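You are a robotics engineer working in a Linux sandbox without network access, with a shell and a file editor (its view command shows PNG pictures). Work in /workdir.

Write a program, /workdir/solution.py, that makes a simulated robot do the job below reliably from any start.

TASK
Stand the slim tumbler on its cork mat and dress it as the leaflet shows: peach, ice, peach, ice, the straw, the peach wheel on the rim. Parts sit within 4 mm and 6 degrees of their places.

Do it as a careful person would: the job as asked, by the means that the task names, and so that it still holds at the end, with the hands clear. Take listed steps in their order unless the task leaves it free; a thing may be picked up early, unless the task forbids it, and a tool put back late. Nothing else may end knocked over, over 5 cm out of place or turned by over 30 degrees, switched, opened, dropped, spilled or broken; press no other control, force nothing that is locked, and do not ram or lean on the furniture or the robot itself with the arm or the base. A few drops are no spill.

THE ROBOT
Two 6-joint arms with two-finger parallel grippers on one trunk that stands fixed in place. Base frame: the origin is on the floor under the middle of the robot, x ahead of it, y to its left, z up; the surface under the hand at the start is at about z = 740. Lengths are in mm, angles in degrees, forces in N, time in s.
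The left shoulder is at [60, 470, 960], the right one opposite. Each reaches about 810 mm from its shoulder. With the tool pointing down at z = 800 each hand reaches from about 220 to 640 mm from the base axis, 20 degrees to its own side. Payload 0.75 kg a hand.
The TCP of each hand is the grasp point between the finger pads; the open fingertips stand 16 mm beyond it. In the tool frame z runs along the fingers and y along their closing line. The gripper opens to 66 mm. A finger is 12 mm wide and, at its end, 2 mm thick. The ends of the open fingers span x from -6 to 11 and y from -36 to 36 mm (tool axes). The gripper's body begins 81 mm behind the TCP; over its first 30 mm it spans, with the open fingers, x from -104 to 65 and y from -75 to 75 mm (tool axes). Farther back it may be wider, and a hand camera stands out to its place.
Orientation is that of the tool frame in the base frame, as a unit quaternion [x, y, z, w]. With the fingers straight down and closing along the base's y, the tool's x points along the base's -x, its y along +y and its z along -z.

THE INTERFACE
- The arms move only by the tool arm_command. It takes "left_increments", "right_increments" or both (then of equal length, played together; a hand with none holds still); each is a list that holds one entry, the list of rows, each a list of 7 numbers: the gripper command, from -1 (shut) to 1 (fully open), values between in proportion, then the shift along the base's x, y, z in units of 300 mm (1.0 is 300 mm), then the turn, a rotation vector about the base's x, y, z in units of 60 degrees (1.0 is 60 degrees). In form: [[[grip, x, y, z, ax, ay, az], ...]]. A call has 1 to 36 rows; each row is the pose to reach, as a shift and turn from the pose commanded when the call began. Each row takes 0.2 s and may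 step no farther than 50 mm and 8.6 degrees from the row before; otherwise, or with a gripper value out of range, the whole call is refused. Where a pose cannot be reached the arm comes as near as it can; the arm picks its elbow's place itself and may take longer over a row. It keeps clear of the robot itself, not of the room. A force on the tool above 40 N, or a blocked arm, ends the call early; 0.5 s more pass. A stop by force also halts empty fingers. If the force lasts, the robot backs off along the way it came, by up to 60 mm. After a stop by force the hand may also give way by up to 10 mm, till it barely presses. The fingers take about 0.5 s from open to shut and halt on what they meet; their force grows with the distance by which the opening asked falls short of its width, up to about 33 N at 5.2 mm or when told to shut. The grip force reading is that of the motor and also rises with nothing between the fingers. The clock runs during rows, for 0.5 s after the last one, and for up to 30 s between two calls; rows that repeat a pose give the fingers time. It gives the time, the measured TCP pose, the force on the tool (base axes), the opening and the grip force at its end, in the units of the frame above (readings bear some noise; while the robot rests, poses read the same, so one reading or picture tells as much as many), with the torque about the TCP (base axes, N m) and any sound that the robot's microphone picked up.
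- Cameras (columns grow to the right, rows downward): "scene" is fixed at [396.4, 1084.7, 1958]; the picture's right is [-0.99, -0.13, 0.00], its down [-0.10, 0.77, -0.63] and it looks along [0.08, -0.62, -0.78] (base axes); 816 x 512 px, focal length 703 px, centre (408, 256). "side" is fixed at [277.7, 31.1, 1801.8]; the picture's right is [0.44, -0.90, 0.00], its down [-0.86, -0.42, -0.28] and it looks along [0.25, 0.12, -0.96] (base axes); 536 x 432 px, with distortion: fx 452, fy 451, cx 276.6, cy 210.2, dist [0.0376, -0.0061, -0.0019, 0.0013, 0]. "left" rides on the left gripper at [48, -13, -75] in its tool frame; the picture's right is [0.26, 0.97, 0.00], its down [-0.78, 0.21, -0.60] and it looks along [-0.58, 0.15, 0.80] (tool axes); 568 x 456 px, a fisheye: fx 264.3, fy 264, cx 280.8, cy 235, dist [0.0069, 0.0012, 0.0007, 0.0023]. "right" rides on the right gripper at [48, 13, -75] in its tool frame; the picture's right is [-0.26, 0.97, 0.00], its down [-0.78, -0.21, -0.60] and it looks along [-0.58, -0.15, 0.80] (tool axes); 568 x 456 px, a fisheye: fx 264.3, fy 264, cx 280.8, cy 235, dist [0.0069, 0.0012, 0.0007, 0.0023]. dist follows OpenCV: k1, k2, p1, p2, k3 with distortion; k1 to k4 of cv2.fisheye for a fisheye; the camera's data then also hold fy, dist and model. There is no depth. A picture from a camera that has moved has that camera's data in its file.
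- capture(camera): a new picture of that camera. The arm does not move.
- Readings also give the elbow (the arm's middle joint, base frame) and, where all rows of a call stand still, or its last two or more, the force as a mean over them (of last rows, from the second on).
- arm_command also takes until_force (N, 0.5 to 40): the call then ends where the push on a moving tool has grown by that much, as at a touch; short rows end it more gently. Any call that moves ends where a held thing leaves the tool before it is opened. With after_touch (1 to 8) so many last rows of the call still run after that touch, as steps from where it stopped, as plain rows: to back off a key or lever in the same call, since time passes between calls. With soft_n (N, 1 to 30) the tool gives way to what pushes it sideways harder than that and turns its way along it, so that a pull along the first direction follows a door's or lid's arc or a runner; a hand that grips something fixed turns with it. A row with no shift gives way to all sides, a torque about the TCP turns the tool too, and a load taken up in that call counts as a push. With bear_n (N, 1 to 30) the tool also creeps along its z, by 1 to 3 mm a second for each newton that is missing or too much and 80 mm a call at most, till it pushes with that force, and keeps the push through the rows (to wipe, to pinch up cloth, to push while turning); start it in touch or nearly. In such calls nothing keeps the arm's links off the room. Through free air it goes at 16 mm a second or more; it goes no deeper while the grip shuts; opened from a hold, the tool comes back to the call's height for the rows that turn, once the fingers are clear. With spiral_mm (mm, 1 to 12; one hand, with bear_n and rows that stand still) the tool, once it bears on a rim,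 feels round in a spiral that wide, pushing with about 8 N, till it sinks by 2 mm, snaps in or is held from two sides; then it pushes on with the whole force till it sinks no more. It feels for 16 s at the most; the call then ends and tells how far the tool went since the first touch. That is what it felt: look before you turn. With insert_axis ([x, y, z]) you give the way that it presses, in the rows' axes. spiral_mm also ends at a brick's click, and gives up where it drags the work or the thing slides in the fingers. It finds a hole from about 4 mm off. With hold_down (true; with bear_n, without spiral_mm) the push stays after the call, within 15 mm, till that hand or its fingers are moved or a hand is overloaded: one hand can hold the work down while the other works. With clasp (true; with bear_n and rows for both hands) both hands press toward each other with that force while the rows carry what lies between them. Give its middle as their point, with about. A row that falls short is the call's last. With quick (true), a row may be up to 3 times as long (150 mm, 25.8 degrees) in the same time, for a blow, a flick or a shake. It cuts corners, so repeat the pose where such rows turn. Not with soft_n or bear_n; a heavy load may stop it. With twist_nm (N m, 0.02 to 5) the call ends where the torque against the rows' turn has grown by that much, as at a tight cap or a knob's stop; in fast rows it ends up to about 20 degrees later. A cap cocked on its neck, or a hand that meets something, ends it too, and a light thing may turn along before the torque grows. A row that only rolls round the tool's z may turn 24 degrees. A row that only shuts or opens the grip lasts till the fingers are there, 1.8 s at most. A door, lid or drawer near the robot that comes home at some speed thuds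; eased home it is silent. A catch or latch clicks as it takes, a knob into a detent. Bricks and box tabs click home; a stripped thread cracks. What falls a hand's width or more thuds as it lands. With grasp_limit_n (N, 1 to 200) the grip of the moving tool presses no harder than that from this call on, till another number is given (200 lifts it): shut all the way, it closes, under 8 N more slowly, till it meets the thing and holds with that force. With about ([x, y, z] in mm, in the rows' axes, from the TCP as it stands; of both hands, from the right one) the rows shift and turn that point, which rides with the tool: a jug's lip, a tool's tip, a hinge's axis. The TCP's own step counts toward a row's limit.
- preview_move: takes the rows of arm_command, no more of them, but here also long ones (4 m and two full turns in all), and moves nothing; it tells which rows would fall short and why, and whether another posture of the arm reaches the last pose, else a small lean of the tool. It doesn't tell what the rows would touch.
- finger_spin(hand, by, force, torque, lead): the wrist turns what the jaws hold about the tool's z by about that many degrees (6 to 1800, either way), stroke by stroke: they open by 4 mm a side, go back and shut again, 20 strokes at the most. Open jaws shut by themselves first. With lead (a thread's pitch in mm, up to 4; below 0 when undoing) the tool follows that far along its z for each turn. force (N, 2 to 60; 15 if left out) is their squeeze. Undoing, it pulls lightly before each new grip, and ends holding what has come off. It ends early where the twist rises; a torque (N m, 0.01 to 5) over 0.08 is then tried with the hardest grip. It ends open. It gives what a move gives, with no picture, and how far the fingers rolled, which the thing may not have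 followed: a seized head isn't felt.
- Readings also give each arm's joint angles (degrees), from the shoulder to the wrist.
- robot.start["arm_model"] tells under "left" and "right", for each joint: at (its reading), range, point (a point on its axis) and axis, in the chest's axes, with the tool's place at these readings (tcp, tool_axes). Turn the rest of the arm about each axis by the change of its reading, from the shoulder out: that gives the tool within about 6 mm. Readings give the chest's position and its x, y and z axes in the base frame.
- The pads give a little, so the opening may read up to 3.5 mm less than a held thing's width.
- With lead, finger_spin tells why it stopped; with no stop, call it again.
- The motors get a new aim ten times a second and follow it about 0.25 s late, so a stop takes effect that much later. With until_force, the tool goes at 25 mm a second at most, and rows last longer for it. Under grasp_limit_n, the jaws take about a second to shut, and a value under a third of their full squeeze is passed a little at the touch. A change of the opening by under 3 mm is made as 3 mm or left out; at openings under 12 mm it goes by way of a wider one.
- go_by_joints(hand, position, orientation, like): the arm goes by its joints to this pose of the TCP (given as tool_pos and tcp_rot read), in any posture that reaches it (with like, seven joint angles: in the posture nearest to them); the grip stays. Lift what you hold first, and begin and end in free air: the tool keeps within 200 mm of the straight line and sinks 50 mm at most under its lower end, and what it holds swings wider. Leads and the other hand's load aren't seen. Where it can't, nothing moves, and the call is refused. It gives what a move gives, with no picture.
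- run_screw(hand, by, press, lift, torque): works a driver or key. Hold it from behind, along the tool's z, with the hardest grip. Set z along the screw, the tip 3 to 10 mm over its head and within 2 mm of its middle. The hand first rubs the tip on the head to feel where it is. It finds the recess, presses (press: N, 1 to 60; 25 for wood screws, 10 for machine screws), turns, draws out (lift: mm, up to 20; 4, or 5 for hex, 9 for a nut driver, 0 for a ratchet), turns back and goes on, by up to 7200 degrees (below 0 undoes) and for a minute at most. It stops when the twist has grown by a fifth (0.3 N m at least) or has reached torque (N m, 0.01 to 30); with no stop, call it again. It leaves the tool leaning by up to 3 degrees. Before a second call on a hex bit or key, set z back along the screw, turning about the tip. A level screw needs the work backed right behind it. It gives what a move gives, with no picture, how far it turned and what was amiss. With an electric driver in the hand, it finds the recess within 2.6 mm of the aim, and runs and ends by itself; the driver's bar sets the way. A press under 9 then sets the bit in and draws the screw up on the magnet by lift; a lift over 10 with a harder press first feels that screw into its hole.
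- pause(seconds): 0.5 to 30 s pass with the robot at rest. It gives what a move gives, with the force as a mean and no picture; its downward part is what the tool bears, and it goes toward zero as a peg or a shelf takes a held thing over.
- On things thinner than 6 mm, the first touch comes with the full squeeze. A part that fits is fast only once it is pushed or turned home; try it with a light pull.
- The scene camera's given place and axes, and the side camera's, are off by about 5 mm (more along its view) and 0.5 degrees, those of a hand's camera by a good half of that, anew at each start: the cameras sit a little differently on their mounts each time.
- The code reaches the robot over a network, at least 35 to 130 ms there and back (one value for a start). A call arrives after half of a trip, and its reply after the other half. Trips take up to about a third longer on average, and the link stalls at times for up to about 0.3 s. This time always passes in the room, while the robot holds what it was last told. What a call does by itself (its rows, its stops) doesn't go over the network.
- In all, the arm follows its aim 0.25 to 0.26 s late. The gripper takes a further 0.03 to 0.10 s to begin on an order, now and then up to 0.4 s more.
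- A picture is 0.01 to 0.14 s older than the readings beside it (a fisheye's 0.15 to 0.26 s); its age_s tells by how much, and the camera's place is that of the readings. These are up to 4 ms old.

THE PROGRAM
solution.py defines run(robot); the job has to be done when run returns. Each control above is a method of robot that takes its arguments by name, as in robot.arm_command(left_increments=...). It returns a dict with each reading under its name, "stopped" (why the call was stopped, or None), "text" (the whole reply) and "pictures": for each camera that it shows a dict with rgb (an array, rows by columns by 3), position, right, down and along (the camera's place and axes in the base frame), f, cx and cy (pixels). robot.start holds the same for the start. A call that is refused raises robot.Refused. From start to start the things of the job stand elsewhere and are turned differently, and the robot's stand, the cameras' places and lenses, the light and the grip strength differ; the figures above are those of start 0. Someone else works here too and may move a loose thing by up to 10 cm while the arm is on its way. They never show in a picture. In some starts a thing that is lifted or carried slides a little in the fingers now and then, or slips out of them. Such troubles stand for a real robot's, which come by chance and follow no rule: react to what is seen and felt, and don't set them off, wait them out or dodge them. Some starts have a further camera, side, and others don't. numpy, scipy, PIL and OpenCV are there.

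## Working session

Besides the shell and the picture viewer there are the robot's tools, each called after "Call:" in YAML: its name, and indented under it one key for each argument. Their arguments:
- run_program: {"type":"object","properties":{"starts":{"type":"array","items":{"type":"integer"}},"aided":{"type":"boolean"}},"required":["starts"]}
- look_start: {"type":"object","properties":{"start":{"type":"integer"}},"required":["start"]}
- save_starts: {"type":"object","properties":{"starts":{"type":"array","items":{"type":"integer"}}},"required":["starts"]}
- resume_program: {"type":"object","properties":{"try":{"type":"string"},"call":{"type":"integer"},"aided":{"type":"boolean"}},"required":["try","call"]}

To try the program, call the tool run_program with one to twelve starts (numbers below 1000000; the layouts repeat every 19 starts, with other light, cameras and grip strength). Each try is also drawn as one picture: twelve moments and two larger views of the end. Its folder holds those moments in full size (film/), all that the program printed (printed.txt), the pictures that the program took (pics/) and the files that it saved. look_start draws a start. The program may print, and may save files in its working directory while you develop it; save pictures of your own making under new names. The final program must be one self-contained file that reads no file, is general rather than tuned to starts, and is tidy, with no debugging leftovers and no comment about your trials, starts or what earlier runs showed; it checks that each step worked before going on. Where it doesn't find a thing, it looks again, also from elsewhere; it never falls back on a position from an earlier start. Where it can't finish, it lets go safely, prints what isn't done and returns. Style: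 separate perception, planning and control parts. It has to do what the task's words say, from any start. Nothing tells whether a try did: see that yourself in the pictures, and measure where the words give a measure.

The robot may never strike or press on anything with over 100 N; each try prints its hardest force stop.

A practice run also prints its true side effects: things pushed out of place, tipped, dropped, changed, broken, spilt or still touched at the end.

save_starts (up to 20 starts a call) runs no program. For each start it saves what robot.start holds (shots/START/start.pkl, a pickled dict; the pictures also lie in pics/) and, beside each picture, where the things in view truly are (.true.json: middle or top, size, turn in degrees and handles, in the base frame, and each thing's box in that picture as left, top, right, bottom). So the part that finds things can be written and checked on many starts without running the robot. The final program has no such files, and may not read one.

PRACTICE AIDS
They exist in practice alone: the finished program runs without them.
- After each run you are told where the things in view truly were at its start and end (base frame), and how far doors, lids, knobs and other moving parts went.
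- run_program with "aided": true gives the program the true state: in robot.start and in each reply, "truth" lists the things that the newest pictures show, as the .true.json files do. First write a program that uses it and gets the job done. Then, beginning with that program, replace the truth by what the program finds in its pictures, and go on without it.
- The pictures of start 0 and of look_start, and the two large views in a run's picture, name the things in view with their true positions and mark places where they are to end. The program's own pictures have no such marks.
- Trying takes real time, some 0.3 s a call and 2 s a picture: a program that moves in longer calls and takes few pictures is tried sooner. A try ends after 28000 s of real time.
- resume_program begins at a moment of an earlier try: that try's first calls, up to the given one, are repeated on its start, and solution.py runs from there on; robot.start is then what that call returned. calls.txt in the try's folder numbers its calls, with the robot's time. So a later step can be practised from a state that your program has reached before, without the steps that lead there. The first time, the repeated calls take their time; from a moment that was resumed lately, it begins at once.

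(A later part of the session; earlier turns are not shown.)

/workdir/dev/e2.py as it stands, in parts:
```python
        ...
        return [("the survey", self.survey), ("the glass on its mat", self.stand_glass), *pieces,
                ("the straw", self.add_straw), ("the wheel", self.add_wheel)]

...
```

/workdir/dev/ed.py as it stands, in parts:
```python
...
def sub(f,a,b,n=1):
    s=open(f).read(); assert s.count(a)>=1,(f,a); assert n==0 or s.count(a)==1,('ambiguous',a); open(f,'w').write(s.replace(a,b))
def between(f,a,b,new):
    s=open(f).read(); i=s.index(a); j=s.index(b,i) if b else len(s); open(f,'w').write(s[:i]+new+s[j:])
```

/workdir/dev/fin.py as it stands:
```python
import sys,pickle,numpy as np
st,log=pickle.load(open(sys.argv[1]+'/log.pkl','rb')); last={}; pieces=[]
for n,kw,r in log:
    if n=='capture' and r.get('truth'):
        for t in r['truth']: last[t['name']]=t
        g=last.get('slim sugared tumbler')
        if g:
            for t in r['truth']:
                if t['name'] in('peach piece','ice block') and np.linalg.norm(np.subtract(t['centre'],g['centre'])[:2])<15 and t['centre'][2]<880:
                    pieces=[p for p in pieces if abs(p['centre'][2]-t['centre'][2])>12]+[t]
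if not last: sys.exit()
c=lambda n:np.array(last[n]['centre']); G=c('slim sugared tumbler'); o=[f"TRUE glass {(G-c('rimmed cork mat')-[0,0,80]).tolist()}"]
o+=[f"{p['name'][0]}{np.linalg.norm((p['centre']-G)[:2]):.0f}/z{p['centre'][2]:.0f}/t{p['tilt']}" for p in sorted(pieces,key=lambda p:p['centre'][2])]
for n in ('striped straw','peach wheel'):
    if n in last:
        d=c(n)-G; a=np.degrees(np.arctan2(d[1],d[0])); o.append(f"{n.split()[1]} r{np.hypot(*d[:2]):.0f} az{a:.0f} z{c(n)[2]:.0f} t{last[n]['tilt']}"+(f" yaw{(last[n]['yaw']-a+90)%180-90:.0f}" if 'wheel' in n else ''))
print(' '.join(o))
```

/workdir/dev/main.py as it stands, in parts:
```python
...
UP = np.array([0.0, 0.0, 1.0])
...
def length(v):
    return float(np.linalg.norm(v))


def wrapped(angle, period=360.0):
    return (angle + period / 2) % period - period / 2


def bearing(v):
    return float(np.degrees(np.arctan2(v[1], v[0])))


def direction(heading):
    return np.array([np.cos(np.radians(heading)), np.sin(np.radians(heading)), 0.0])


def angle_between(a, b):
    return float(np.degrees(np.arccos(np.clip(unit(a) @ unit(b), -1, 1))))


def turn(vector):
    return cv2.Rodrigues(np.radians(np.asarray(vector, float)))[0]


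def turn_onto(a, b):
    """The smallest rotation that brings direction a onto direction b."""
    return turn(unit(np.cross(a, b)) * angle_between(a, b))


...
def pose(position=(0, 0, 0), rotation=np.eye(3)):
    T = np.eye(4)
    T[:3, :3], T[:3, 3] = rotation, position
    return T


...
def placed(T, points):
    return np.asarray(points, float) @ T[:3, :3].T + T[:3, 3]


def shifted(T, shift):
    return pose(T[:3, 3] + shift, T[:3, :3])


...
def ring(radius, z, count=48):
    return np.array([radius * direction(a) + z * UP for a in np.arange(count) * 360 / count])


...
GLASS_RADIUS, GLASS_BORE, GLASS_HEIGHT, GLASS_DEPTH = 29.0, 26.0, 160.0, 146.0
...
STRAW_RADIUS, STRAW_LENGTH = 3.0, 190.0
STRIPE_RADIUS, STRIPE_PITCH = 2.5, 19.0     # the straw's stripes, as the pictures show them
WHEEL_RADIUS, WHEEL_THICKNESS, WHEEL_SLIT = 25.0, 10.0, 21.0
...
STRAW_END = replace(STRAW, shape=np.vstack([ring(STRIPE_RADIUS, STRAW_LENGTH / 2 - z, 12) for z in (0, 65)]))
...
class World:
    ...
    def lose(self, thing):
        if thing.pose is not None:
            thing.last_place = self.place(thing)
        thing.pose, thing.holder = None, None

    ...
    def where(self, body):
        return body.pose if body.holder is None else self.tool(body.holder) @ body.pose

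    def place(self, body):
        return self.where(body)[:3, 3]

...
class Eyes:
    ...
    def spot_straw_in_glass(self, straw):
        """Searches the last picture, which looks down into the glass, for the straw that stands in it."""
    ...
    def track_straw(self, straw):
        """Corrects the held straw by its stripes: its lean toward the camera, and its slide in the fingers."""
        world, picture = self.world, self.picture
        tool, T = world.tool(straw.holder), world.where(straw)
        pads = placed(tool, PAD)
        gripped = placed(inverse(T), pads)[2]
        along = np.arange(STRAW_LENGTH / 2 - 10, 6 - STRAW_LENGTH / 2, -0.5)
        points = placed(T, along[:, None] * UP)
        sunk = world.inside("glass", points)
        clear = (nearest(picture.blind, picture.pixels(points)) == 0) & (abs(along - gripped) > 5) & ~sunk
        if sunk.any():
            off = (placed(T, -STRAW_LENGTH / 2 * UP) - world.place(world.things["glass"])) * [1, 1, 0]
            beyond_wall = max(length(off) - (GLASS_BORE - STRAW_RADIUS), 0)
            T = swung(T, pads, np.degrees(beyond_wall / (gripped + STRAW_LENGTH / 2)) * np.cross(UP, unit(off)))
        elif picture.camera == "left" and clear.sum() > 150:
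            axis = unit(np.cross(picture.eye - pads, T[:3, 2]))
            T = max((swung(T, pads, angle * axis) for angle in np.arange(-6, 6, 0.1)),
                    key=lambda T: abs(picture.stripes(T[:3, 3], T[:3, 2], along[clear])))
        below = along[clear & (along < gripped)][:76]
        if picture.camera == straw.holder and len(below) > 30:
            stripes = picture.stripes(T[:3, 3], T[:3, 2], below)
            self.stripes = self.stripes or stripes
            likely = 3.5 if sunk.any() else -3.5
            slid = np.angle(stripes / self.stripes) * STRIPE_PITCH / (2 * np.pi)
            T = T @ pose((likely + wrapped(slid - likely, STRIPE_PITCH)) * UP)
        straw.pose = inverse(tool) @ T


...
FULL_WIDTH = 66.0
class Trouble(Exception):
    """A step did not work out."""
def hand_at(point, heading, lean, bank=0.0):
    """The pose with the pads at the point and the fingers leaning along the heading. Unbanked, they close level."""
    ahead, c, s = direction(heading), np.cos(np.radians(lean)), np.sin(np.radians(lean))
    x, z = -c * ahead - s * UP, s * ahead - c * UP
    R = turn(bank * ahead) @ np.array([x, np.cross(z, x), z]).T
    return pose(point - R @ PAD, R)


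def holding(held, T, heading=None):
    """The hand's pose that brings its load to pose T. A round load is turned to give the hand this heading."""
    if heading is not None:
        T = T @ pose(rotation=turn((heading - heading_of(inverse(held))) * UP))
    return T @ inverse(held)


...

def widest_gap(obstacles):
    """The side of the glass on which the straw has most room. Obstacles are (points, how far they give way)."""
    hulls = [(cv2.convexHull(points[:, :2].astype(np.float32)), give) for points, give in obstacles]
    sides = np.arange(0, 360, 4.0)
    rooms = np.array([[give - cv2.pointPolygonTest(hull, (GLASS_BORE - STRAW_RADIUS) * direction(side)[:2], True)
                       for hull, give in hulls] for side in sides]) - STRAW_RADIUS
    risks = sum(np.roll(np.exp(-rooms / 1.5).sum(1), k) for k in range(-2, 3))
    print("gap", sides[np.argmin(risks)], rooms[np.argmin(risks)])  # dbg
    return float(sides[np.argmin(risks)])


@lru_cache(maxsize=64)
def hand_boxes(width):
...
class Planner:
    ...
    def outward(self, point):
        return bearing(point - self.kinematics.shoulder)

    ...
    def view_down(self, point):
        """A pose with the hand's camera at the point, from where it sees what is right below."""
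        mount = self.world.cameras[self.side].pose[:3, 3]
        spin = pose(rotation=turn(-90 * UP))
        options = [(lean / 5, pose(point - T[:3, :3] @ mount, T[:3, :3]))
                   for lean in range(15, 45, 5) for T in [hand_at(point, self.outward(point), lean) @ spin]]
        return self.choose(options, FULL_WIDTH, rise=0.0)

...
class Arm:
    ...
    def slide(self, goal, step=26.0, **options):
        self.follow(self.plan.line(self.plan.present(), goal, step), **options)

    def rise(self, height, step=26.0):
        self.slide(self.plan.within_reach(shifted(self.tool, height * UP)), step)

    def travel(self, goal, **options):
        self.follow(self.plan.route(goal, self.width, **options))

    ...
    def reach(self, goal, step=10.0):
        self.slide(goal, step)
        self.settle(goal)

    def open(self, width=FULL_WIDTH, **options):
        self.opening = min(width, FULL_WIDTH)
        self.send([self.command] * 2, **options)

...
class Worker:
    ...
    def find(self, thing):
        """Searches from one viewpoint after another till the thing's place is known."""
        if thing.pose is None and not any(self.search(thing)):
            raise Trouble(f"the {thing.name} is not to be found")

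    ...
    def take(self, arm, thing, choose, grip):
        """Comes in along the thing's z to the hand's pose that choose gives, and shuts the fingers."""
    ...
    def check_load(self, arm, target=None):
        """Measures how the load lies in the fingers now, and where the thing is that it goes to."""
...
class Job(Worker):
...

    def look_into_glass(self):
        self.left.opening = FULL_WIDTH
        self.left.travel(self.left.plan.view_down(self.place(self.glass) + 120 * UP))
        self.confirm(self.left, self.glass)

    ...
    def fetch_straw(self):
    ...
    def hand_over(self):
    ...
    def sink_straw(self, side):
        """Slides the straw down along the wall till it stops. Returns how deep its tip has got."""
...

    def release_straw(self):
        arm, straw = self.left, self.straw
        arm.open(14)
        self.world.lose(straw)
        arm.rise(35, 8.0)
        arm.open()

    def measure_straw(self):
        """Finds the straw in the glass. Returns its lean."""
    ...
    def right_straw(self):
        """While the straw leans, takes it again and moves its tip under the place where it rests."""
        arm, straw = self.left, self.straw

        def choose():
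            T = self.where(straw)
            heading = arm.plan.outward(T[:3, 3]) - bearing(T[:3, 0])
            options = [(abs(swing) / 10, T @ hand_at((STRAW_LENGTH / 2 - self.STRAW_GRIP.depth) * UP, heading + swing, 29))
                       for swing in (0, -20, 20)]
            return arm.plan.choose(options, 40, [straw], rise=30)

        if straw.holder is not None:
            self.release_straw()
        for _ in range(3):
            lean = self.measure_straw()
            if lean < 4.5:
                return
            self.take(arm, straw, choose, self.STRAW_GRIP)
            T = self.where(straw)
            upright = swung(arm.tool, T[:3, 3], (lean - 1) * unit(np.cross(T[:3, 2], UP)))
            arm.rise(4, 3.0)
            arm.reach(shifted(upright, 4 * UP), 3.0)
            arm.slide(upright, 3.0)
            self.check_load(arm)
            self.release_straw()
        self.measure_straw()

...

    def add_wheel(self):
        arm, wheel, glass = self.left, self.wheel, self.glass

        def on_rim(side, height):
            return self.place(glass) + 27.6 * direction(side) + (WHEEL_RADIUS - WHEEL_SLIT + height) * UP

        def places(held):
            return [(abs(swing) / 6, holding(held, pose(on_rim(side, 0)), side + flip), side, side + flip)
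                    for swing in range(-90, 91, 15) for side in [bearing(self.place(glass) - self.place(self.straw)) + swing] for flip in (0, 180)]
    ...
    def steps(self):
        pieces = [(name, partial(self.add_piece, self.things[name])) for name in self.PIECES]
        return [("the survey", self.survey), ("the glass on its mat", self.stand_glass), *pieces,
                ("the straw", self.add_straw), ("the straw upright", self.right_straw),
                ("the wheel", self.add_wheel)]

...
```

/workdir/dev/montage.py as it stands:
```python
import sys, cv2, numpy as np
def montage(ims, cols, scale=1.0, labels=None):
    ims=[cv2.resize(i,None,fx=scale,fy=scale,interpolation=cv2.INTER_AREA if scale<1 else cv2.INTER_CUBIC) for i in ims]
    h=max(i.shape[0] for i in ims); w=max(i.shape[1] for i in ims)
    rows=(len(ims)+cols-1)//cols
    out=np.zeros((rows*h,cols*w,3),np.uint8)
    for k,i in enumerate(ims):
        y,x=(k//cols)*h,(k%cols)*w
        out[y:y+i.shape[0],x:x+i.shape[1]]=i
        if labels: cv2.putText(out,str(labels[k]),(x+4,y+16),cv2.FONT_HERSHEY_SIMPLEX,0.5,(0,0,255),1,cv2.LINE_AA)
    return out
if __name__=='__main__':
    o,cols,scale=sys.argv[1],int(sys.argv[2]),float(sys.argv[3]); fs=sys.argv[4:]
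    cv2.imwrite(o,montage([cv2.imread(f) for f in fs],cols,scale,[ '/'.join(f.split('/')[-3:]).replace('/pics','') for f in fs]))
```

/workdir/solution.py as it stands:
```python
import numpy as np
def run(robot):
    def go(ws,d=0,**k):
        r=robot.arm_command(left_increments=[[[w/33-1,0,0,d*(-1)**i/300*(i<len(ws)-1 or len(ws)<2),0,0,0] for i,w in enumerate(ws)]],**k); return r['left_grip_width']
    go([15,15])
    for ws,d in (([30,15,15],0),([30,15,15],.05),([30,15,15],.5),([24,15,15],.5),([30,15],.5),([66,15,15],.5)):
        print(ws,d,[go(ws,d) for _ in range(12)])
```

```bash
cd /workdir; sed -n 300,600p src/p2_perception.py; cat dev/harness.py dev/stub.py dev/res.sh dev/sm.sh
```

```text
    """A camera or a thing. Its pose is in the base frame, or in the tool frame of its holder."""

    def __init__(self, name, kind, span):
        self.name, self.kind, self.span = name, kind, span
        self.pose, self.holder, self.fit = None, None, None
        self.last_place = None      # where it was when it went missing


class ArmModel:
    """Where an arm's tool truly is: its readings plus a joint offset, a sag and a wobble."""
    OFFSET = np.array([1.5, 1.5, 1.5, 2.5, 2.5, 2.5])
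    SAG = np.array([0.0, 0.5, 0.5, 0.7, 0.7, 0.0])
    WOBBLE = np.array([0.04, 0.06, 0.06, 0.12, 0.12, 0.12])

    def __init__(self, start, side, span):
        self.side, self.span = side, span
        self.kinematics = Kinematics(start, side)
        self.errors = np.zeros(18)
        self.read(start)

    def read(self, reply):
        rotation = Rotation.from_quat(reply[self.side + "_tcp_rot"]).as_matrix()
        self.reading = pose(reply[self.side + "_tool_pos"], rotation)
        self.joints = np.array(reply[self.side + "_joint angles"])[Kinematics.JOINTS]
        self.width, self.squeeze = reply[self.side + "_grip_width"], reply[self.side + "_finger_force"]

    def error_terms(self):
        T, J, points = self.kinematics.forward(self.joints)
        levers = np.cross(placed(T, [0, 0, -100]) - points, -UP)
        return np.hstack([np.eye(6), np.diag((levers * J[3:].T).sum(1) / 500), np.eye(6)])

    def true_joints(self):
        return self.joints + self.error_terms() @ self.errors

    def tool(self):
        """The tool's true pose, and its twist per unit of each error."""
        true, J, _ = self.kinematics.forward(self.true_joints())
        return true @ inverse(self.kinematics.forward(self.joints)[0]) @ self.reading, J @ self.error_terms()


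class World:
    """A Kalman filter over the poses of the cameras and things and over the arms' errors."""
    THINGS = {"mat": MAT, "glass": GLASS, "board": BOARD, "pan": PAN, "stand": STAND, "peach 1": PEACH,
              "peach 2": PEACH, "wheel": WHEEL, "ice 1": ICE, "ice 2": ICE, "straw": STRAW}

    def __init__(self, start):
        self.cov = np.zeros((0, 0))
        self.arms, self.cameras, self.told_mounts, self.gains = {}, {}, {}, {}
        for side in SIDES:
            spreads = np.r_[ArmModel.OFFSET, ArmModel.SAG, ArmModel.WOBBLE]
            self.arms[side] = ArmModel(start, side, self.add_unknowns(spreads))
        for name, data in start["pictures"].items():
            camera = self.cameras[name] = Body(name, None, self.add_unknowns(np.zeros(6)))
            told = Picture(name, data).pose
            if name in SIDES:
                self.told_mounts[name] = inverse(self.arms[name].reading) @ told
                self.put(camera, self.told_mounts[name], [3, 3, 3, 0.25, 0.25, 0.25], name)
            else:
                self.put(camera, told, [6, 6, 7, 0.5, 0.5, 0.5])
        self.things = {name: Body(name, kind, self.add_unknowns(np.zeros(6))) for name, kind in self.THINGS.items()}

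    def add_unknowns(self, spreads):
        span = slice(len(self.cov), len(self.cov) + len(spreads))
        self.cov = np.pad(self.cov, (0, len(spreads)))
        self.loosen(span, spreads)
        return span

    def loosen(self, span, spreads, lever=None):
        """Adds doubt. For a pose, the turns may be about a point that lies a lever short of its origin."""
        root = np.diag(spreads) if lever is None else twists_at(lever, np.diag(spreads))
        self.cov[span, span] += root @ root.T

    def put(self, body, T, spreads, holder=None):
        """Starts a body's estimate anew."""
        body.pose, body.holder = T, holder
        self.cov[body.span], self.cov[:, body.span] = 0, 0
        self.loosen(body.span, spreads)

    def lose(self, thing):
        if thing.pose is not None:
            thing.last_place = self.place(thing)
        thing.pose, thing.holder = None, None

    def known(self):
        return [thing for thing in self.things.values() if thing.pose is not None]

    def tool(self, side):
        return self.arms[side].tool()[0]

    def where(self, body):
        return body.pose if body.holder is None else self.tool(body.holder) @ body.pose

    def place(self, body):
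        return self.where(body)[:3, 3]

    def load(self, side):
        return next((thing for thing in self.known() if thing.holder == side), None)

    def read(self, reply):
        """Takes new readings. The farther an arm has moved, the less is known of its wobble."""
        for arm in self.arms.values():
            before = arm.joints
            arm.read(reply)
            kept = np.exp(-length(arm.joints - before) / 25 - 0.02)
            wobble = slice(arm.span.stop - 6, arm.span.stop)
            arm.errors[12:] *= kept
            self.cov[wobble] *= kept
            self.cov[:, wobble] *= kept
            self.loosen(wobble, ArmModel.WOBBLE * np.sqrt(1 - kept ** 2))

    def sensitivity(self, body, point):
        """The body's twist about a point for a unit of each unknown."""
        G = np.zeros((6, len(self.cov)))
        axes = np.eye(3)
        if body.holder is not None:
            arm = self.arms[body.holder]
            tool, J = arm.tool()
            G[:, arm.span], axes = twists_at(point - tool[:3, 3], J), tool[:3, :3]
        if body.span is not None:
            G[:, body.span] = twists_at(point - self.where(body)[:3, 3], np.kron(np.eye(2), axes))
        return G

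    def correct(self, change):
        for arm in self.arms.values():
            arm.errors += change[arm.span]
        for body in [*self.cameras.values(), *self.known()]:
            body.pose = nudged(body.pose, change[body.span])

    def develop(self, name, data):
        """Makes a Picture of a camera's data."""
        picture = Picture(name, data)
        if name in SIDES:
            self.arms[name].reading = picture.pose @ inverse(self.told_mounts[name])
        picture.pose = self.where(self.cameras[name])
        picture.field = picture.blind.copy()
        if name in SIDES:
            self.cover_fingers(picture, picture.blind, name)
        self.gains[name] = picture.balance(self.gains.get(name, np.ones(3, np.float32)))
        return picture

    def cover_fingers(self, picture, mask, side):
        for sign, part in itertools.product((-1, 1), range(len(FINGER_CUTS) - 1)):
            picture.cover(mask, placed(self.tool(side), finger_part(self.arms[side].width, sign, part)), 3)

    def ground(self, point):
        """The height of what a thing at this place would stand on."""
        for name, floor, reach in (("board", 0, (85, 55)), ("pan", -10, (68, 43)), ("mat", -MAT_RECESS, (8, 8))):
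            base = self.things[name]
            if base.pose is not None and (abs(placed(inverse(base.pose), point)[:2]) < reach).all():
                return base.pose[2, 3] + floor
        return TABLE

    def inside(self, name, points):
        """Which of the points lie within the glass or the stand."""
        vessel = self.things[name]
        if vessel.pose is None:
            return np.zeros(len(points), bool)
        local = placed(inverse(self.where(vessel)), points)
        return (np.hypot(local[:, 0], local[:, 1]) < GLASS_BORE) & (local[:, 2] < vessel.kind.bulk[:, 2].max())

    def hidden(self, picture, thing, T=None):
        """The mask of where the thing can't be made out: at pose T, or wherever it may be."""
        mask, pan = picture.blind.copy(), self.things["pan"]
        for side in set(SIDES) - {picture.camera, thing.holder}:
            self.cover_fingers(picture, mask, side)
        if thing.kind is STRAW and T is not None:
            points = placed(T, STRAW.bulk)
            if self.inside("stand", points).any():
                picture.cover(mask, points[self.inside("stand", points)], 10)
            return mask
        if thing.kind is ICE and pan.pose is not None:
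            mask |= picture.region(placed(pan.pose, PAN.shape), 5) > picture.region(placed(pan.pose, PAN_FLOOR), 0)
        for other in self.known():
            at = self.where(other)
            nearer = T is None or length(at[:3, 3] - picture.eye) < length(T[:3, 3] - picture.eye)
            if other is not thing and other.kind.tall and nearer:
                picture.cover(mask, placed(at, other.kind.bulk), 2)
        return mask

    def measure(self, picture, thing, hidden=None, search=True, part=None):
        """Fits a thing, or a part of it, to the picture and, if it fits, corrects the estimate.

        Returns True if it was seen, False if it is missing, and None if the picture does not tell.
        """
        camera = self.cameras[picture.camera]
        picture.pose, T = self.where(camera), self.where(thing)
        H = self.sensitivity(thing, T[:3, 3]) - self.sensitivity(camera, T[:3, 3])
        variances, axes = np.linalg.eigh(H @ self.cov @ H.T)
        spreads = np.sqrt(np.maximum(variances, 1e-8))
        if thing.kind is STRAW and self.inside("glass", placed(T, STRAW.bulk)).any():
            if thing.holder is not None:
                return None
            part = STRAW_END
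        hidden = self.hidden(picture, thing, T) if hidden is None else hidden
        fit = thing.fit = match(picture, part or thing.kind, T, axes * spreads, hidden, search)
        if fit.visible < 0.35 * thing.kind.share:
            return None
        if fit.values @ fit.values > 36:
            return False
        if fit.support < 0.5:
            return None if fit.contrast > 0.35 else False
        gain = self.cov @ H.T @ axes / spreads
        self.correct(gain @ fit.values)
        self.cov -= gain @ (np.eye(6) - fit.covariance) @ gain.T
        picture.pose = self.where(camera)
        return True

    def observe(self, picture, things):
        """Measures the things in turn. A large correction is refined in a second pass."""
        prior, before = self.cov.copy(), picture.pose
        seen = {thing: self.measure(picture, thing) for thing in things}
        if length(twist_between(before, picture.pose)[3:]) > 0.8:
            self.cov = prior
            for thing in sorted(things, key=lambda thing: not seen[thing]):
                seen[thing] = self.measure(picture, thing, search=not seen[thing])
        return seen

    def measure_foot(self, picture):
        """Measures the glass by where its foot hides the mat."""
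        glass, mat = self.things["glass"], self.things["mat"]
        on_mat = cv2.erode(picture.region(placed(mat.pose, MAT.shape), 0), np.ones((9, 9)))
        core = picture.region(placed(self.where(glass), np.vstack([ring(25, 22 - GLASS_HEIGHT), ring(25, 0)])), 0)
        return self.measure(picture, glass, picture.blind | 1 - on_mat | core, part=FOOT)

    def calibrate_mount(self, picture):
        """Finds how a hand's camera sits from where it shows the fingertips."""
        side = picture.camera
        width = self.arms[side].width
        prior = self.cov.copy()
        for search, sign in itertools.product((True, False), (-1, 1)):
            if sign < 0:
                self.cov = prior.copy()
            tip = Body("fingertip", Kind(finger_part(width, sign, 0), "dark", 60), None)
            tip.pose, tip.holder = np.eye(4), side
            hidden = picture.field.copy()
            picture.pose = self.where(self.cameras[side])
            picture.cover(hidden, placed(self.tool(side), finger_part(width, sign, 1)), 2)
            if not self.measure(picture, tip, hidden, search):
                return False
        return True


# ======================================================================================
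# Perception: searching
# ======================================================================================

WORK_AREA = ((280.0, -300.0), (820.0, 760.0))


def around(point, reach):
    return np.maximum(point[:2] - reach, WORK_AREA[0]), np.minimum(point[:2] + reach, WORK_AREA[1])


def blobs(picture, kind, z, area, hidden, count):
    """The likeliest places at height z for a blob of this kind."""
    cell = 2.0
    grid = np.stack(np.meshgrid(*(np.arange(a - 80, b + 80, cell) for a, b in zip(*area)), [z], indexing="ij"), -1)
    grid = grid[:, :, 0]
    uv = picture.pixels(grid).astype(np.float32)
    seen = (nearest(hidden, uv) == 0).astype(np.float32)
    shown = cv2.remap(picture.shown(kind), uv[..., 0], uv[..., 1], cv2.INTER_LINEAR) * seen
    r = np.hypot(*np.meshgrid(*[np.arange(-60, 61) * cell] * 2)) / kind.radius
    inside, outside = (abs(r - 0.95) < 0.15, abs(r - 1.5) < 0.2) if kind is GLASS else (r < 0.9, abs(r - 1.4) < 0.25)

    def mean(region):
        weights = region.astype(np.float32) / region.sum()
        return cv2.filter2D(shown, -1, weights) / np.maximum(cv2.filter2D(seen, -1, weights), 0.6)

    score = mean(inside) - mean(outside)
    score[((grid[..., :2] < area[0]) | (grid[..., :2] > area[1])).any(-1)] = 0
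    places = []
    while len(places) < count and score.max() > 0.08:
        places.append(grid[np.unravel_index(score.argmax(), score.shape)])
        score[np.linalg.norm(grid - places[-1], axis=-1) < kind.radius] = 0
    return places


def best_turn(picture, kind, place, spreads, hidden):
    """Fits a thing near a place, however it is turned. Returns a score and the pose."""
    root, best = np.diag(spreads), (0.0, None)
    for yaw in np.arange(0, kind.period or 1, 22.5):
        T = pose(place, turn(yaw * UP))
        fit = match(picture, kind, T, root, hidden)
        if fit.visible > 0.45 and fit.contrast * fit.support > best[0]:
            best = (fit.contrast * fit.support, nudged(T, root @ fit.values))
    return best


def candidates(picture, kind, z, area, hidden, count=6):
    """Upright things of this kind in the picture, best first, as (score, pose)."""
    slack = 0.15 * kind.radius + 2
    spreads = [slack, slack, 0.3, 0.3, 0.3, 5.0 if kind.period else 1e-3]
    found = [best_turn(picture, kind, place, spreads, hidden) for place in blobs(picture, kind, z, area, hidden, count)]
    return sorted(found, key=lambda item: -item[0])

import sys, pickle, shutil, traceback, time, numpy as np, builtins
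np.set_printoptions(precision=1,suppress=True,linewidth=190)
QUIET=False
class Rec:
    def __init__(s,robot): s.r=robot; s.start=robot.start; s.Refused=robot.Refused; s.log=[]
    def __getattr__(s,name):
        def call(**kw):
            try: rep=getattr(s.r,name)(**kw)
            except s.Refused as e: s.log.append((name,kw,('refused',str(e)))); raise
            s.log.append((name,kw,rep))
            if rep.get('stopped'): print('  STOP',rep['stopped'])
            return rep
        return call
def run(robot,entry=None):
    shutil.copy('/workdir/dev/main.py','main_used.py')
    import main
    r=Rec(robot); pr=builtins.print; t0=time.process_time()
    dbg=open('dbg.txt','w')
    def p(*a,**k):
        pr(f'[{len(r.log)}]',*a,file=dbg,flush=True)
        if not QUIET and str(a[0]).startswith(('Try','Not','slid')): pr(f'[{len(r.log)}]',*a,**k)
    main.print=p
    try: (entry or main.run)(r)
    except Exception: traceback.print_exc(file=sys.stdout)
    finally:
        pr('calls',len(r.log),'pics',sum(l[0]=='capture' for l in r.log),'cpu',round(time.process_time()-t0))
        pickle.dump((r.start,r.log),open('log.pkl','wb'))

KINDS='MAT GLASS BOARD PAN STAND PEACH ICE WHEEL STRAW'.split()
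def save_state(m,job,path):
    class P(pickle.Pickler):
        def persistent_id(s,o):
            if o is job.robot: return 'robot'
            if isinstance(o,m.Kind):
                for k in KINDS:
                    if o is getattr(m,k): return k
    pic=job.eyes.picture; job.eyes.picture=None
    P(open(path,'wb')).dump(job); job.eyes.picture=pic
def load_state(m,robot,path):
    class U(pickle.Unpickler):
        def persistent_load(s,k): return robot if k=='robot' else getattr(m,k)
    return U(open(path,'rb')).load()
def with_states(r):
    import main as m
    orig=m.Job.complete
    def complete(job,step):
        ok=orig(job,step); save_state(m,job,f'state_{len(r.log)}.pkl'); return ok
    m.Job.complete=complete
    try: m.run(r)
    finally: m.Job.complete=orig
def resumer(path,first,last=99,prep=None):
    def entry(r):
        import main as m
        job=load_state(m,r,path); open('resume.txt','w').write(repr((path,first,last)))
        steps=job.steps; job.steps=lambda:steps()[first:last]
        if prep: prep(m,job)
        orig=m.Job.complete
        def complete(j,step):
            ok=orig(j,step); s=j.__dict__.pop('steps'); save_state(m,j,f'state_{len(r.log)}.pkl'); j.steps=s; return ok
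        m.Job.complete=complete
        try: job.run()
        finally: m.Job.complete=orig
    return entry
import sys; sys.path.insert(0,'/workdir/dev')
import harness
def run(robot): harness.run(robot,harness.with_states)
#!/bin/bash
# res.sh RUNFOLDER CALL FIRST [LAST]
cat > /workdir/solution.py <<F
import sys; sys.path.insert(0,'/workdir/dev')
import harness
def run(robot): harness.run(robot,harness.resumer('/workdir/runs/$1/state_$2.pkl',$3,${4:-99}))
F
#!/bin/bash
# summary of runs
for d in /workdir/runs/$1_*; do echo "== $(basename $d) pinches: $(grep "pinch\|took" $d/dbg.txt | awk '/pinch/{n++} /took/{if(n)printf "%d ",n; n=0}')"; grep -v "  straw \|load\|  wheel\|pinch\|Trying\|took\|in glass [pi]\|slid?\|gap" $d/dbg.txt | cut -c1-90 | sed 's/array//; s/  */ /g' | tr '\n' ';'; echo; python /workdir/dev/fin.py $d; done
```

```bash
cd /workdir; ./dev/sm.sh 053; cat dev/fin.py dev/topview.py; ls runs | tail -8; ls runs/053_start9 | head -30; cat runs/053_start9/printed.txt | tail -30
```

```text
== 053_start5 pinches: 5 1 1 
[39] glass offset [ 0.8 1.7 -1. ] tilt 0.1;[320] straw in glass 0.06 2.2 [ 21.5 -1.1 -51.1];[322] straw in glass 0.09 2.2 [ 21.5 -1.1 -51.1];[372] wheel 177.513566003332 357.513566003332 [ 0.1 -0. -1.6] [-0. -1. -0.];
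TRUE glass [1.0, 1.0, 0.0] p6/z773/t0 i3/z803/t87 p7/z832/t10 i7/z863/t14 straw r22 az-22 z853 t6 wheel r27 az178 z909 t0 yaw-1
== 053_start6 pinches: 11 3 32 32 25 
[38] glass offset [ 0.6 0.2 -0.5] tilt 0.1;[347] straw in glass 0.08 0.9 [ -9.3 -21. -51. ];[621] wheel 95.60542358857741 275.6054235885774 [ 2.6 -1.6 -1.9] [-1. -0.1 -0. ];
TRUE glass [1.0, -1.0, 0.0] p5/z773/t91 i8/z802/t99 p7/z830/t10 i7/z862/t16 straw r23 az-119 z854 t0 wheel r27 az92 z909 t0 yaw4
== 053_start8 pinches: 10 5 21 
[44] glass offset [-1.2 0.1 -0.8] tilt 0.1;[358] straw in glass 0.16 0.3 [ 22.2 -6.1 -51. ];[454] wheel 165.3984525456786 345.3984525456786 [-0.4 -0.3 0.3] [-0.2 -1. -0. ];
TRUE glass [0.0, -1.0, 0.0] p8/z773/t0 i7/z803/t98 p7/z834/t6 i7/z865/t13 straw r22 az-16 z854 t0 wheel r28 az165 z909 t0 yaw-0
== 053_start9 pinches: 8 2 11 1 7 
[47] glass offset [ 0.8 -0.1 -0.8] tilt 0.2;[240] gone stand 0.9;[240] gone wheel 0.45;[360] straw in glass 0.21 5.9 [ 2. 21.8 -51.5];[406] straw in glass 0.21 5.9 [ -0.3 21.9 -51.5];[410] straw in glass 0.2 5.3 [ -0.8 22.1 -51.4];[414] straw in glass 0.22 5.9 [ -0.3 21.9 -51.5];[418] straw in glass 0.2 5.9 [ -0.3 21.9 -51.5];[447] straw in glass 0.2 6.4 [ 0.2 21.6 -51.6];[496] straw in glass 0.24 8.1 [ 1. 20.7 -52. ];[500] straw in glass 0.24 8.1 [ 1. 20.7 -52. ];[502] Not done: the straw upright, the wheel;
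TRUE glass [-1.0, 0.0, 0.0] p6/z773/t0 i7/z804/t7 p8/z833/t7 i6/z864/t19 straw r20 az87 z853 t8 wheel r237 az-130 z786 t0 yaw30
import sys,pickle,numpy as np
st,log=pickle.load(open(sys.argv[1]+'/log.pkl','rb')); last={}; pieces=[]
for n,kw,r in log:
    if n=='capture' and r.get('truth'):
        for t in r['truth']: last[t['name']]=t
        g=last.get('slim sugared tumbler')
        if g:
            for t in r['truth']:
                if t['name'] in('peach piece','ice block') and np.linalg.norm(np.subtract(t['centre'],g['centre'])[:2])<15 and t['centre'][2]<880:
                    pieces=[p for p in pieces if abs(p['centre'][2]-t['centre'][2])>12]+[t]
if not last: sys.exit()
c=lambda n:np.array(last[n]['centre']); G=c('slim sugared tumbler'); o=[f"TRUE glass {(G-c('rimmed cork mat')-[0,0,80]).tolist()}"]
o+=[f"{p['name'][0]}{np.linalg.norm((p['centre']-G)[:2]):.0f}/z{p['centre'][2]:.0f}/t{p['tilt']}" for p in sorted(pieces,key=lambda p:p['centre'][2])]
for n in ('striped straw','peach wheel'):
    if n in last:
        d=c(n)-G; a=np.degrees(np.arctan2(d[1],d[0])); o.append(f"{n.split()[1]} r{np.hypot(*d[:2]):.0f} az{a:.0f} z{c(n)[2]:.0f} t{last[n]['tilt']}"+(f" yaw{(last[n]['yaw']-a+90)%180-90:.0f}" if 'wheel' in n else ''))
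print(' '.join(o))
"""topview.py run... : true pieces from above, with the straw's estimated line at each measurement"""
from replay import *
import cv2
from montage import montage
ims=[]
for run in sys.argv[1:]:
    est=[]
    def hook(m,r):
        o=m.Eyes.spot_straw_in_glass
        def f(e,s,*a):
            v=o(e,s,*a)
            if v: est.append(m.shifted(s.pose,-e.world.place(e.world.things['glass'])))
            return v
        m.Eyes.spot_straw_in_glass=f
        rel=m.Job.release_straw
        def g(j): est.append(('held',m.shifted(j.where(j.straw),-j.place(j.glass)))); rel(j)
        m.Job.release_straw=g
    m,S,log=play(run,hook=hook); P={}
    for n,kw,r in log:
        for t in (r.get('truth') or []) if n=='capture' else []:
            if 'tumbler' in t['name']: G=np.array(t['centre'])
            if 'straw' in t['name'] and 'stand' not in t['name']: ST=t
            if t['name'] in('peach piece','ice block') and 'G' in dir() and np.linalg.norm((t['centre']-G)[:2])<15 and t['centre'][2]<880: P[round((t['centre'][2]-773)/30)]=t
    im=np.full((520,520,3),255,np.uint8); px=lambda p:(int(260-p[1]*9),int(260-p[0]*9))
    cv2.circle(im,(260,260),26*9,(0,0,0),1); cols=[(0,140,255),(255,150,0),(0,60,200),(160,0,0)]
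    for k,t in sorted(P.items()):
        ice='ice' in t['name']; R=m.rounded_rectangle(*(2*[33 if ice else 27.5]),6 if ice else 2.2,0)@m.turn(t['yaw']*m.UP).T+(t['centre']-G)
        cv2.polylines(im,[np.array([px(p) for p in R])],True,cols[k],1+k//2,cv2.LINE_AA); cv2.putText(im,f"{k} t{t['tilt']}",(5,440+20*k),0,.5,cols[k])
    for i,T in enumerate(est):
        held=isinstance(T,tuple); T=T[1] if held else T; c=(0,160,0) if held else (200,0,200)
        a,b=m.placed(T,[[0,0,-95],[0,0,51]]); cv2.arrowedLine(im,px(a),px(b),c,1,cv2.LINE_AA,tipLength=.05); cv2.circle(im,px(a),27,c,1,cv2.LINE_AA); cv2.putText(im,str(i),px(a),0,.5,c)
    cv2.circle(im,px(ST['centre']-G),4,(0,0,0),-1); cv2.putText(im,f"{run} t{ST['tilt']}",(5,20),0,.6,(0,0,0)); ims.append(im)
cv2.imwrite('/workdir/tmp/a.png',montage(ims,min(3,len(ims))))
050_start0
051_start1
052_start4
053_start5
053_start6
053_start8
053_start9
054_start6
calls.txt
dbg.txt
film
film.png
log.pkl
main_used.py
pics
printed.txt
solution.py
state_151.pkl
state_194.pkl
state_237.pkl
state_3.pkl
state_358.pkl
state_47.pkl
state_502.pkl
state_99.pkl
[408] Trying again, as the straw is not where it was.
[412] Trying again, as the straw is not where it was.
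[416] Trying again, as the straw is not where it was.
[498] Trying again, as the straw is not where it was.
[502] Trying again, as the straw is not where it was.
[502] Not done: the straw upright, the wheel
calls 502 pics 119 cpu 43
```

```bash
cd /workdir; cat dev/build.py dev/replay.py dev/ed.py; ls runs/*/state_*.pkl | awk -F/ '{print $2}' | uniq -c | awk '$1>=6{printf "%s(%s) ",$2,$1}'
```

```text
import glob,sys
src='\n'.join(open(f).read().rstrip('\n')+'\n\n' for f in sorted(glob.glob('/workdir/src/p*.py'))).rstrip('\n')+'\n'
open('/workdir/dev/main.py','w').write(src)
if 'final' in sys.argv: open('/workdir/solution.py','w').write(''.join(l for l in src.splitlines(True) if not l.rstrip().endswith('# dbg')))
"""replay.py RUN [cur] : replays a run; import and use play(run) for snapshots"""
import sys; sys.path.insert(0,'/workdir/dev')
import importlib.util, pickle, copy, glob, numpy as np, traceback
class End(BaseException): pass
class Robot:
    class Refused(Exception): pass
    def __init__(s,start,log): s.start,s.log,s.k=start,log,0; s.truth=start.get('truth')
    def __getattr__(s,name):
        def call(**kw):
            if s.k>=len(s.log): raise End
            n,k0,rep=s.log[s.k]
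            while name=='capture' and n!='capture':
                if not isinstance(rep,tuple): s.world.read(rep); s.last=rep
                s.k+=1
                if s.k>=len(s.log): raise End
                n,k0,rep=s.log[s.k]
            if name!='capture' and n=='capture': return dict(s.last,stopped=None)
            if k0.get('camera')!=kw.get('camera'): print('DIVERGED at',s.k,n,name); raise End
            if name!='capture': s.last=rep
            s.k+=1
            if isinstance(rep,tuple): raise s.Refused(rep[1])
            if name=='capture': s.truth=rep.get('truth')
            return rep
        return call
def folder(run):
    a=str(run).split('/'); return glob.glob(f'/workdir/runs/{int(a[0]):03d}_'+(f'start{a[1]}' if len(a)>1 else '*'))[0]
def load(run,cur=False):
    d=folder(run)
    if cur: import main as m
    else:
        sp=importlib.util.spec_from_file_location('main',d+'/main_used.py'); m=importlib.util.module_from_spec(sp); sys.modules['main']=m; sp.loader.exec_module(m)
    return m,pickle.load(open(d+'/log.pkl','rb'))
def play(run,cur=False,quiet=True,hook=None):
    """returns list of dict(k,pic,before,after,seen,truth) for each observe"""
    m,(st,log)=load(run,cur); r=Robot(st,log); S=[]
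    m.print=(lambda *a,**k:None) if quiet else (lambda *a,**k:print(f'[{r.k}]',*a,**k))
    orig=m.World.observe
    def cp(w): return copy.deepcopy(w,{id(t.kind):t.kind for t in w.things.values()})
    def obs(w,pic,things,*a,**kw):
        b=cp(w); seen=orig(w,pic,things,*a,**kw); p=copy.copy(pic)
        S.append(dict(k=r.k,pic=p,before=b,after=cp(w),seen={t.name:v for t,v in seen.items()},truth=r.truth))
        return seen
    m.World.observe=obs; init=m.World.__init__
    def ini(w,*a): init(w,*a); r.world=w
    m.World.__init__=ini
    if hook: hook(m,r)
    try:
        import os,harness
        ns={}; src=open(folder(run)+'/solution.py').read(); ls=harness.load_state
        def ls2(*a): j=ls(*a); r.world=j.world; r.last=st; return j
        if 'def entry(' in src:
            exec(src,ns); harness.load_state=ls2; ns['print']=m.print
            try: ns['entry'](r)
            finally: harness.load_state=ls
        elif os.path.exists(folder(run)+'/resume.txt'):
            path,first,last=eval(open(folder(run)+'/resume.txt').read()); job=harness.load_state(m,r,path); r.world=job.world; r.last=st
            steps=job.steps; job.steps=lambda:steps()[first:last]; job.run()
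        else: m.run(r)
    except End: pass
    except Exception as e: print('EXC',repr(e)); quiet or traceback.print_exc()
    m.World.observe=orig; m.World.__init__=init; del m.print
    return m,S,log
p1,p2,p3,p4,p5,p6=[f'/workdir/src/{x}.py' for x in 'p1_geometry p2_perception p3_eyes p4_planning p5_control p6_job'.split()]
def sub(f,a,b,n=1):
    s=open(f).read(); assert s.count(a)>=1,(f,a); assert n==0 or s.count(a)==1,('ambiguous',a); open(f,'w').write(s.replace(a,b))
def between(f,a,b,new):
    s=open(f).read(); i=s.index(a); j=s.index(b,i) if b else len(s); open(f,'w').write(s[:i]+new+s[j:])
022_start2(6) 022_start4(6) 028_start0(7) 028_start1(9) 028_start3(9) 028_start4(9) 053_start5(9) 053_start6(9) 053_start8(9) 053_start9(8) 
```

```bash
cd /workdir/dev; cat > e1.py <<'EOF'
from ed import *
between(p4,'def widest_gap','@lru_cache','''def straw_gap(obstacles, outward):
    """The side of the glass on which the straw goes down best, and its shift from there along the wall.

    Obstacles are (points from the middle of the rim, how far they give way). The shift goes half
    way to the nearest of them, in the sense that leaves the straw least far to lean.
    """
    sides = np.arange(0, 360, 4.0)
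    hulls = [cv2.convexHull(points[:, :2].astype(np.float32)) for points, _ in obstacles]
    spots = ring(GLASS_BORE - STRAW_RADIUS, 0, len(sides))[:, :2]
    rooms = -np.array([[cv2.pointPolygonTest(hull, spot, True) for hull in hulls] for spot in spots]) - STRAW_RADIUS
    risks = np.exp(-(rooms + [give for _, give in obstacles]) / 1.5).sum(1)
    risks = sum(np.roll(risks, k) for k in range(-2, 3))
    across = abs(wrapped(sides - outward, 180)) > 70    # the wheel would be hard to set opposite
    best = np.argmin(risks * np.where(across, 1.5, 1))
    heights = np.array([points[:, 2].max() + GLASS_DEPTH - 3 for points, _ in obstacles])
    options = []
    for sense in (-1, 1):
        ahead = rooms[(best + sense * np.arange(1, 20)) % len(sides)]
        free = 4 * np.cumprod(ahead > 0, axis=0).sum(0) + 2
        options.append((min((free - free.min() / 2) / heights), sense * free.min() / 2))
    print("gap", sides[best], rooms[best], [(round(23 * a, 1), b) for a, b in options])  # dbg
    return float(sides[best]), float(min(options)[1])


''')
sub(p2,'''        if fit.visible < 0.35 * thing.kind.share:
            return None
        if fit.values @ fit.values > 36:
            return False
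        if fit.support < 0.5:
            return None if fit.contrast > 0.35 else False
''','''        if fit.visible < 0.35 * thing.kind.share:
            return None
        if fit.values @ fit.values > 36:
            return None if part is STRAW_END else False
        if fit.support < 0.5:
            return None if part is STRAW_END or fit.contrast > 0.35 else False
''')
sub(p6,'''    def look_into_glass(self):
        self.left.opening = FULL_WIDTH
        self.left.travel(self.left.plan.view_down(self.place(self.glass) + 120 * UP))
''','''    def look_into_glass(self, aside=0.0):
        self.left.opening = FULL_WIDTH
        self.left.travel(self.left.plan.view_down(self.place(self.glass) + 120 * UP + aside))
''')
between(p6,'    def release_straw','    def add_wheel','''    def stand_straw(self, shift):
        """Moves the held straw's tip so many degrees along the wall, leans it on that way and lets go."""
        arm, straw, rim, T = self.left, self.straw, self.place(self.glass), self.where(self.straw)
        side = bearing(placed(T, STRAW_TIP) - rim) + shift
        tip = rim + 22.5 * direction(side) - (GLASS_DEPTH + 1) * UP
        axis = turn(2.5 * direction(side + 90 + 105 * np.sign(shift))) @ UP
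        goal = holding(straw.pose, pose(tip + STRAW_LENGTH / 2 * axis, turn_onto(T[:3, 2], axis) @ T[:3, :3]))
        arm.rise(4, 3.0)
        arm.reach(shifted(goal, 4 * UP), 3.0)
        arm.slide(goal, 3.0)
        self.check_load(arm)
        self.release_straw()

    def release_straw(self):
        arm, straw = self.left, self.straw
        arm.open(14)
        self.world.lose(straw)
        arm.rise(35, 8.0)
        arm.open()

    def straw_in_glass(self):
        """Looks for the straw in the glass, from over the far side."""
        self.world.lose(self.straw)
        self.look_into_glass(20 * direction(bearing(self.place(self.glass) - self.straw.last_place)))
        return self.eyes.spot_straw_in_glass(self.straw)

    def right_straw(self):
        """While the straw leans too far, takes it again and stands it elsewhere in its gap."""
        arm, straw = self.left, self.straw

        def choose():
            T = self.where(straw)
            heading, top = arm.plan.outward(T[:3, 3]) - bearing(T[:3, 0]), STRAW_LENGTH / 2 - self.STRAW_GRIP.depth
            options = [(abs(swing) / 10, T @ hand_at(top * UP, heading + swing, 29)) for swing in (0, -20, 20)]
            return arm.plan.choose(options, 40, [straw], rise=30)

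        for shift in (15, -15):
            T = self.where(straw)
            if angle_between(T[:3, 2], UP) < 5.3:
                return
            sense = np.sign(np.cross(T[:3, 3] - self.place(self.glass), T[:3, 2])[2])
            with suppress(Trouble):
                self.take(arm, straw, choose, self.STRAW_GRIP)
                self.stand_straw(sense * shift)
            if arm.opening < 15:
                self.release_straw()
            if not self.straw_in_glass():
                raise Trouble("the straw does not show in the glass")

    def add_straw(self):
        arm, straw, glass = self.left, self.straw, self.glass
        self.find(glass)
        if not (self.lost_at_glass(straw) and self.straw_in_glass()):
            if straw.holder is None:
                self.fetch_straw()
            if straw.holder == "right":
                self.hand_over()
            side, shift = straw_gap(self.obstacles, arm.plan.outward(self.place(glass)))
            depth = self.sink_straw(side)
            if depth < GLASS_DEPTH - 20:
                self.obstacles.append((ring(4, -depth) + GLASS_BORE * direction(side), 0.0))
                arm.rise(depth + 20, 10.0)
                raise Trouble("a piece is in the straw's way")
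            self.stand_straw(shift)
            if not self.straw_in_glass():
                raise Trouble("the straw does not show in the glass")
        self.right_straw()
        self.done.add(straw)

''')
sub(p6,'''    def look_into_glass(self''','''    def lost_at_glass(self, thing):
        return (thing.pose is None and thing.last_place is not None
                and length((thing.last_place - self.place(self.glass))[:2]) < 70)

    def look_into_glass(self''')
sub(p6,'''                ("the straw", self.add_straw), ("the straw upright", self.right_straw),
                ("the wheel", self.add_wheel)]''','''                ("the straw", self.add_straw), ("the wheel", self.add_wheel)]''')
sub(p6,'''            self.measure_straw()
        if wheel''','''            self.straw_in_glass()
        if wheel''')
sub(p2,'''STRIPE_RADIUS, STRIPE_PITCH =''','''STRAW_TIP = -STRAW_LENGTH / 2 * UP
STRIPE_RADIUS, STRIPE_PITCH =''')
sub(p6,'-STRAW_LENGTH / 2 * UP','STRAW_TIP',0)
sub(p3,'-STRAW_LENGTH / 2 * UP','STRAW_TIP',0)
EOF
python e1.py; cd ..; python dev/build.py; sed -i 's/pinch\\|Trying/pinch\\|prime\\|Trying/; s/\\|slid?\\|gap"/\\|slid?"/' dev/sm.sh; ls runs/053_start*/state*; ./dev/res.sh 053_start9 237 6 7
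```

```text
runs/053_start5/state_126.pkl
runs/053_start5/state_165.pkl
runs/053_start5/state_202.pkl
runs/053_start5/state_3.pkl
runs/053_start5/state_318.pkl
runs/053_start5/state_322.pkl
runs/053_start5/state_372.pkl
runs/053_start5/state_39.pkl
runs/053_start5/state_82.pkl
runs/053_start6/state_122.pkl
runs/053_start6/state_176.pkl
runs/053_start6/state_218.pkl
runs/053_start6/state_3.pkl
runs/053_start6/state_345.pkl
runs/053_start6/state_347.pkl
runs/053_start6/state_38.pkl
runs/053_start6/state_621.pkl
runs/053_start6/state_77.pkl
runs/053_start8/state_129.pkl
runs/053_start8/state_170.pkl
runs/053_start8/state_221.pkl
runs/053_start8/state_3.pkl
runs/053_start8/state_356.pkl
runs/053_start8/state_358.pkl
runs/053_start8/state_44.pkl
runs/053_start8/state_454.pkl
runs/053_start8/state_85.pkl
runs/053_start9/state_151.pkl
runs/053_start9/state_194.pkl
runs/053_start9/state_237.pkl
runs/053_start9/state_3.pkl
runs/053_start9/state_358.pkl
runs/053_start9/state_47.pkl
runs/053_start9/state_502.pkl
runs/053_start9/state_99.pkl
```

Call:
resume_program:
  try: "053_start9"
  call: 237
  aided: true

```text
start 9: the program ran to its end; ended at 547 s after 217 calls; force stops 0; side effects: none; picture: runs/055_start9/film.png
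truly, at the start (base frame, mm): rimmed cork mat middle [556.0, 233.0, 745.0], turned -69.0 degrees; slim sugared tumbler middle [545.0, 398.0, 820.0], turned -106.0 degrees; peach piece middle [396.0, 159.0, 764.0], turned -88.0 degrees; ice block middle [692.0, 526.0, 760.0], turned -137.0 degrees; peach piece middle [438.0, 106.0, 764.0], turned -108.0 degrees; ice block middle [643.0, 493.0, 760.0], turned -151.0 degrees; peach wheel middle [403.0, 51.0, 786.0], turned -100.0 degrees; striped straw middle [595.0, -93.0, 841.0], turned -82.0 degrees; garnish board middle [412.0, 101.0, 761.0], turned -100.0 degrees; wooden straw stand middle [593.0, -92.0, 765.0], turned -82.0 degrees; steel ice pan middle [670.0, 508.0, 746.0], turned -145.0 degrees
truly, at the end (base frame, mm): rimmed cork mat middle [556.0, 233.0, 745.0], turned -69.0 degrees; slim sugared tumbler middle [555.0, 233.0, 825.0], turned -123.0 degrees; peach piece middle [562.0, 229.0, 833.0], turned -26.0 degrees; ice block middle [549.0, 236.0, 864.0], turned 150.0 degrees; peach piece middle [550.0, 230.0, 773.0], turned 23.0 degrees; ice block middle [549.0, 236.0, 804.0], turned 160.0 degrees; peach wheel middle [403.0, 51.0, 786.0], turned -100.0 degrees; striped straw middle [571.0, 246.0, 853.0], turned 12.0 degrees; peach cube middle [349.0, -549.0, 753.0], turned -105.0 degrees; cocktail cherry middle [396.0, -561.0, 753.0], turned -78.0 degrees; square fruit dish middle [366.0, -579.0, 746.0], turned -105.0 degrees; peach cube middle [383.0, -609.0, 753.0], turned -87.0 degrees; steel ice pan middle [670.0, 508.0, 746.0], turned -145.0 degrees; wooden straw stand middle [595.0, -93.0, 765.0], turned -82.0 degrees
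calls 217 pics 52 cpu 14
```

```bash
cd /workdir; ./dev/sm.sh 055; grep "pinch\|prime\|took" runs/055_start9/dbg.txt | tr '\n' ';' | cut -c1-1800
```

```text
== 055_start9 pinches: 1 1 2 1 
[3] gone stand 0.9;[3] gone wheel 0.48;[74] gap 60.0 [7. 3.4 6.2 2.9] [(np.float64(5.4), np.float64(-21.0)), (np.float64(1.7), n;[134] straw in glass 0.24 5.9 [ -1.8 21.8 -51.5];[184] straw in glass 0.25 7.6 [ -1. 21. -51.8];[215] straw in glass 0.26 7.0 [ 16.4 13.7 -51.7];
TRUE glass [-1.0, 0.0, 0.0] p6/z773/t0 i7/z804/t7 p8/z833/t6 i7/z864/t19 straw r21 az39 z853 t7 wheel r237 az-130 z786 t0 yaw30
[10] prime 15.9;[12] prime 15.9;[14] prime 15.6;[30] pinch 5.85 5.8 0.9;[32] took straw off [-0.9  0.4 -0.2] width 5.8;[50] prime 15.9;[52] prime 15.9;[54] prime 15.9;[56] prime 15.6;[70] pinch 5.85 5.5 1.6;[70] took straw off [-1.3  0.2 -1.4] width 5.5;[137] prime 16.3;[139] prime 15.4;[141] prime 16.1;[143] prime 16.1;[145] prime 16.3;[147] prime 15.6;[166] pinch 5.85 5.5 0.7;[170] pinch 5.7 5.5 1.2;[172] took straw off [ 0.1 -0.4 -0.9] width 5.5;[187] prime 16.6;[204] pinch 5.85 5.5 1.5;[204] took straw off [ 0.4 -0.8 -0.3] width 5.5;
```

```bash
cd /workdir/dev; grep gap ../runs/055_start9/dbg.txt; python topview.py 55/9 2>&1 | tail -3
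```

```text
[74] gap 60.0 [7.  3.4 6.2 2.9] [(np.float64(5.4), np.float64(-21.0)), (np.float64(1.7), np.float64(9.0))]
```

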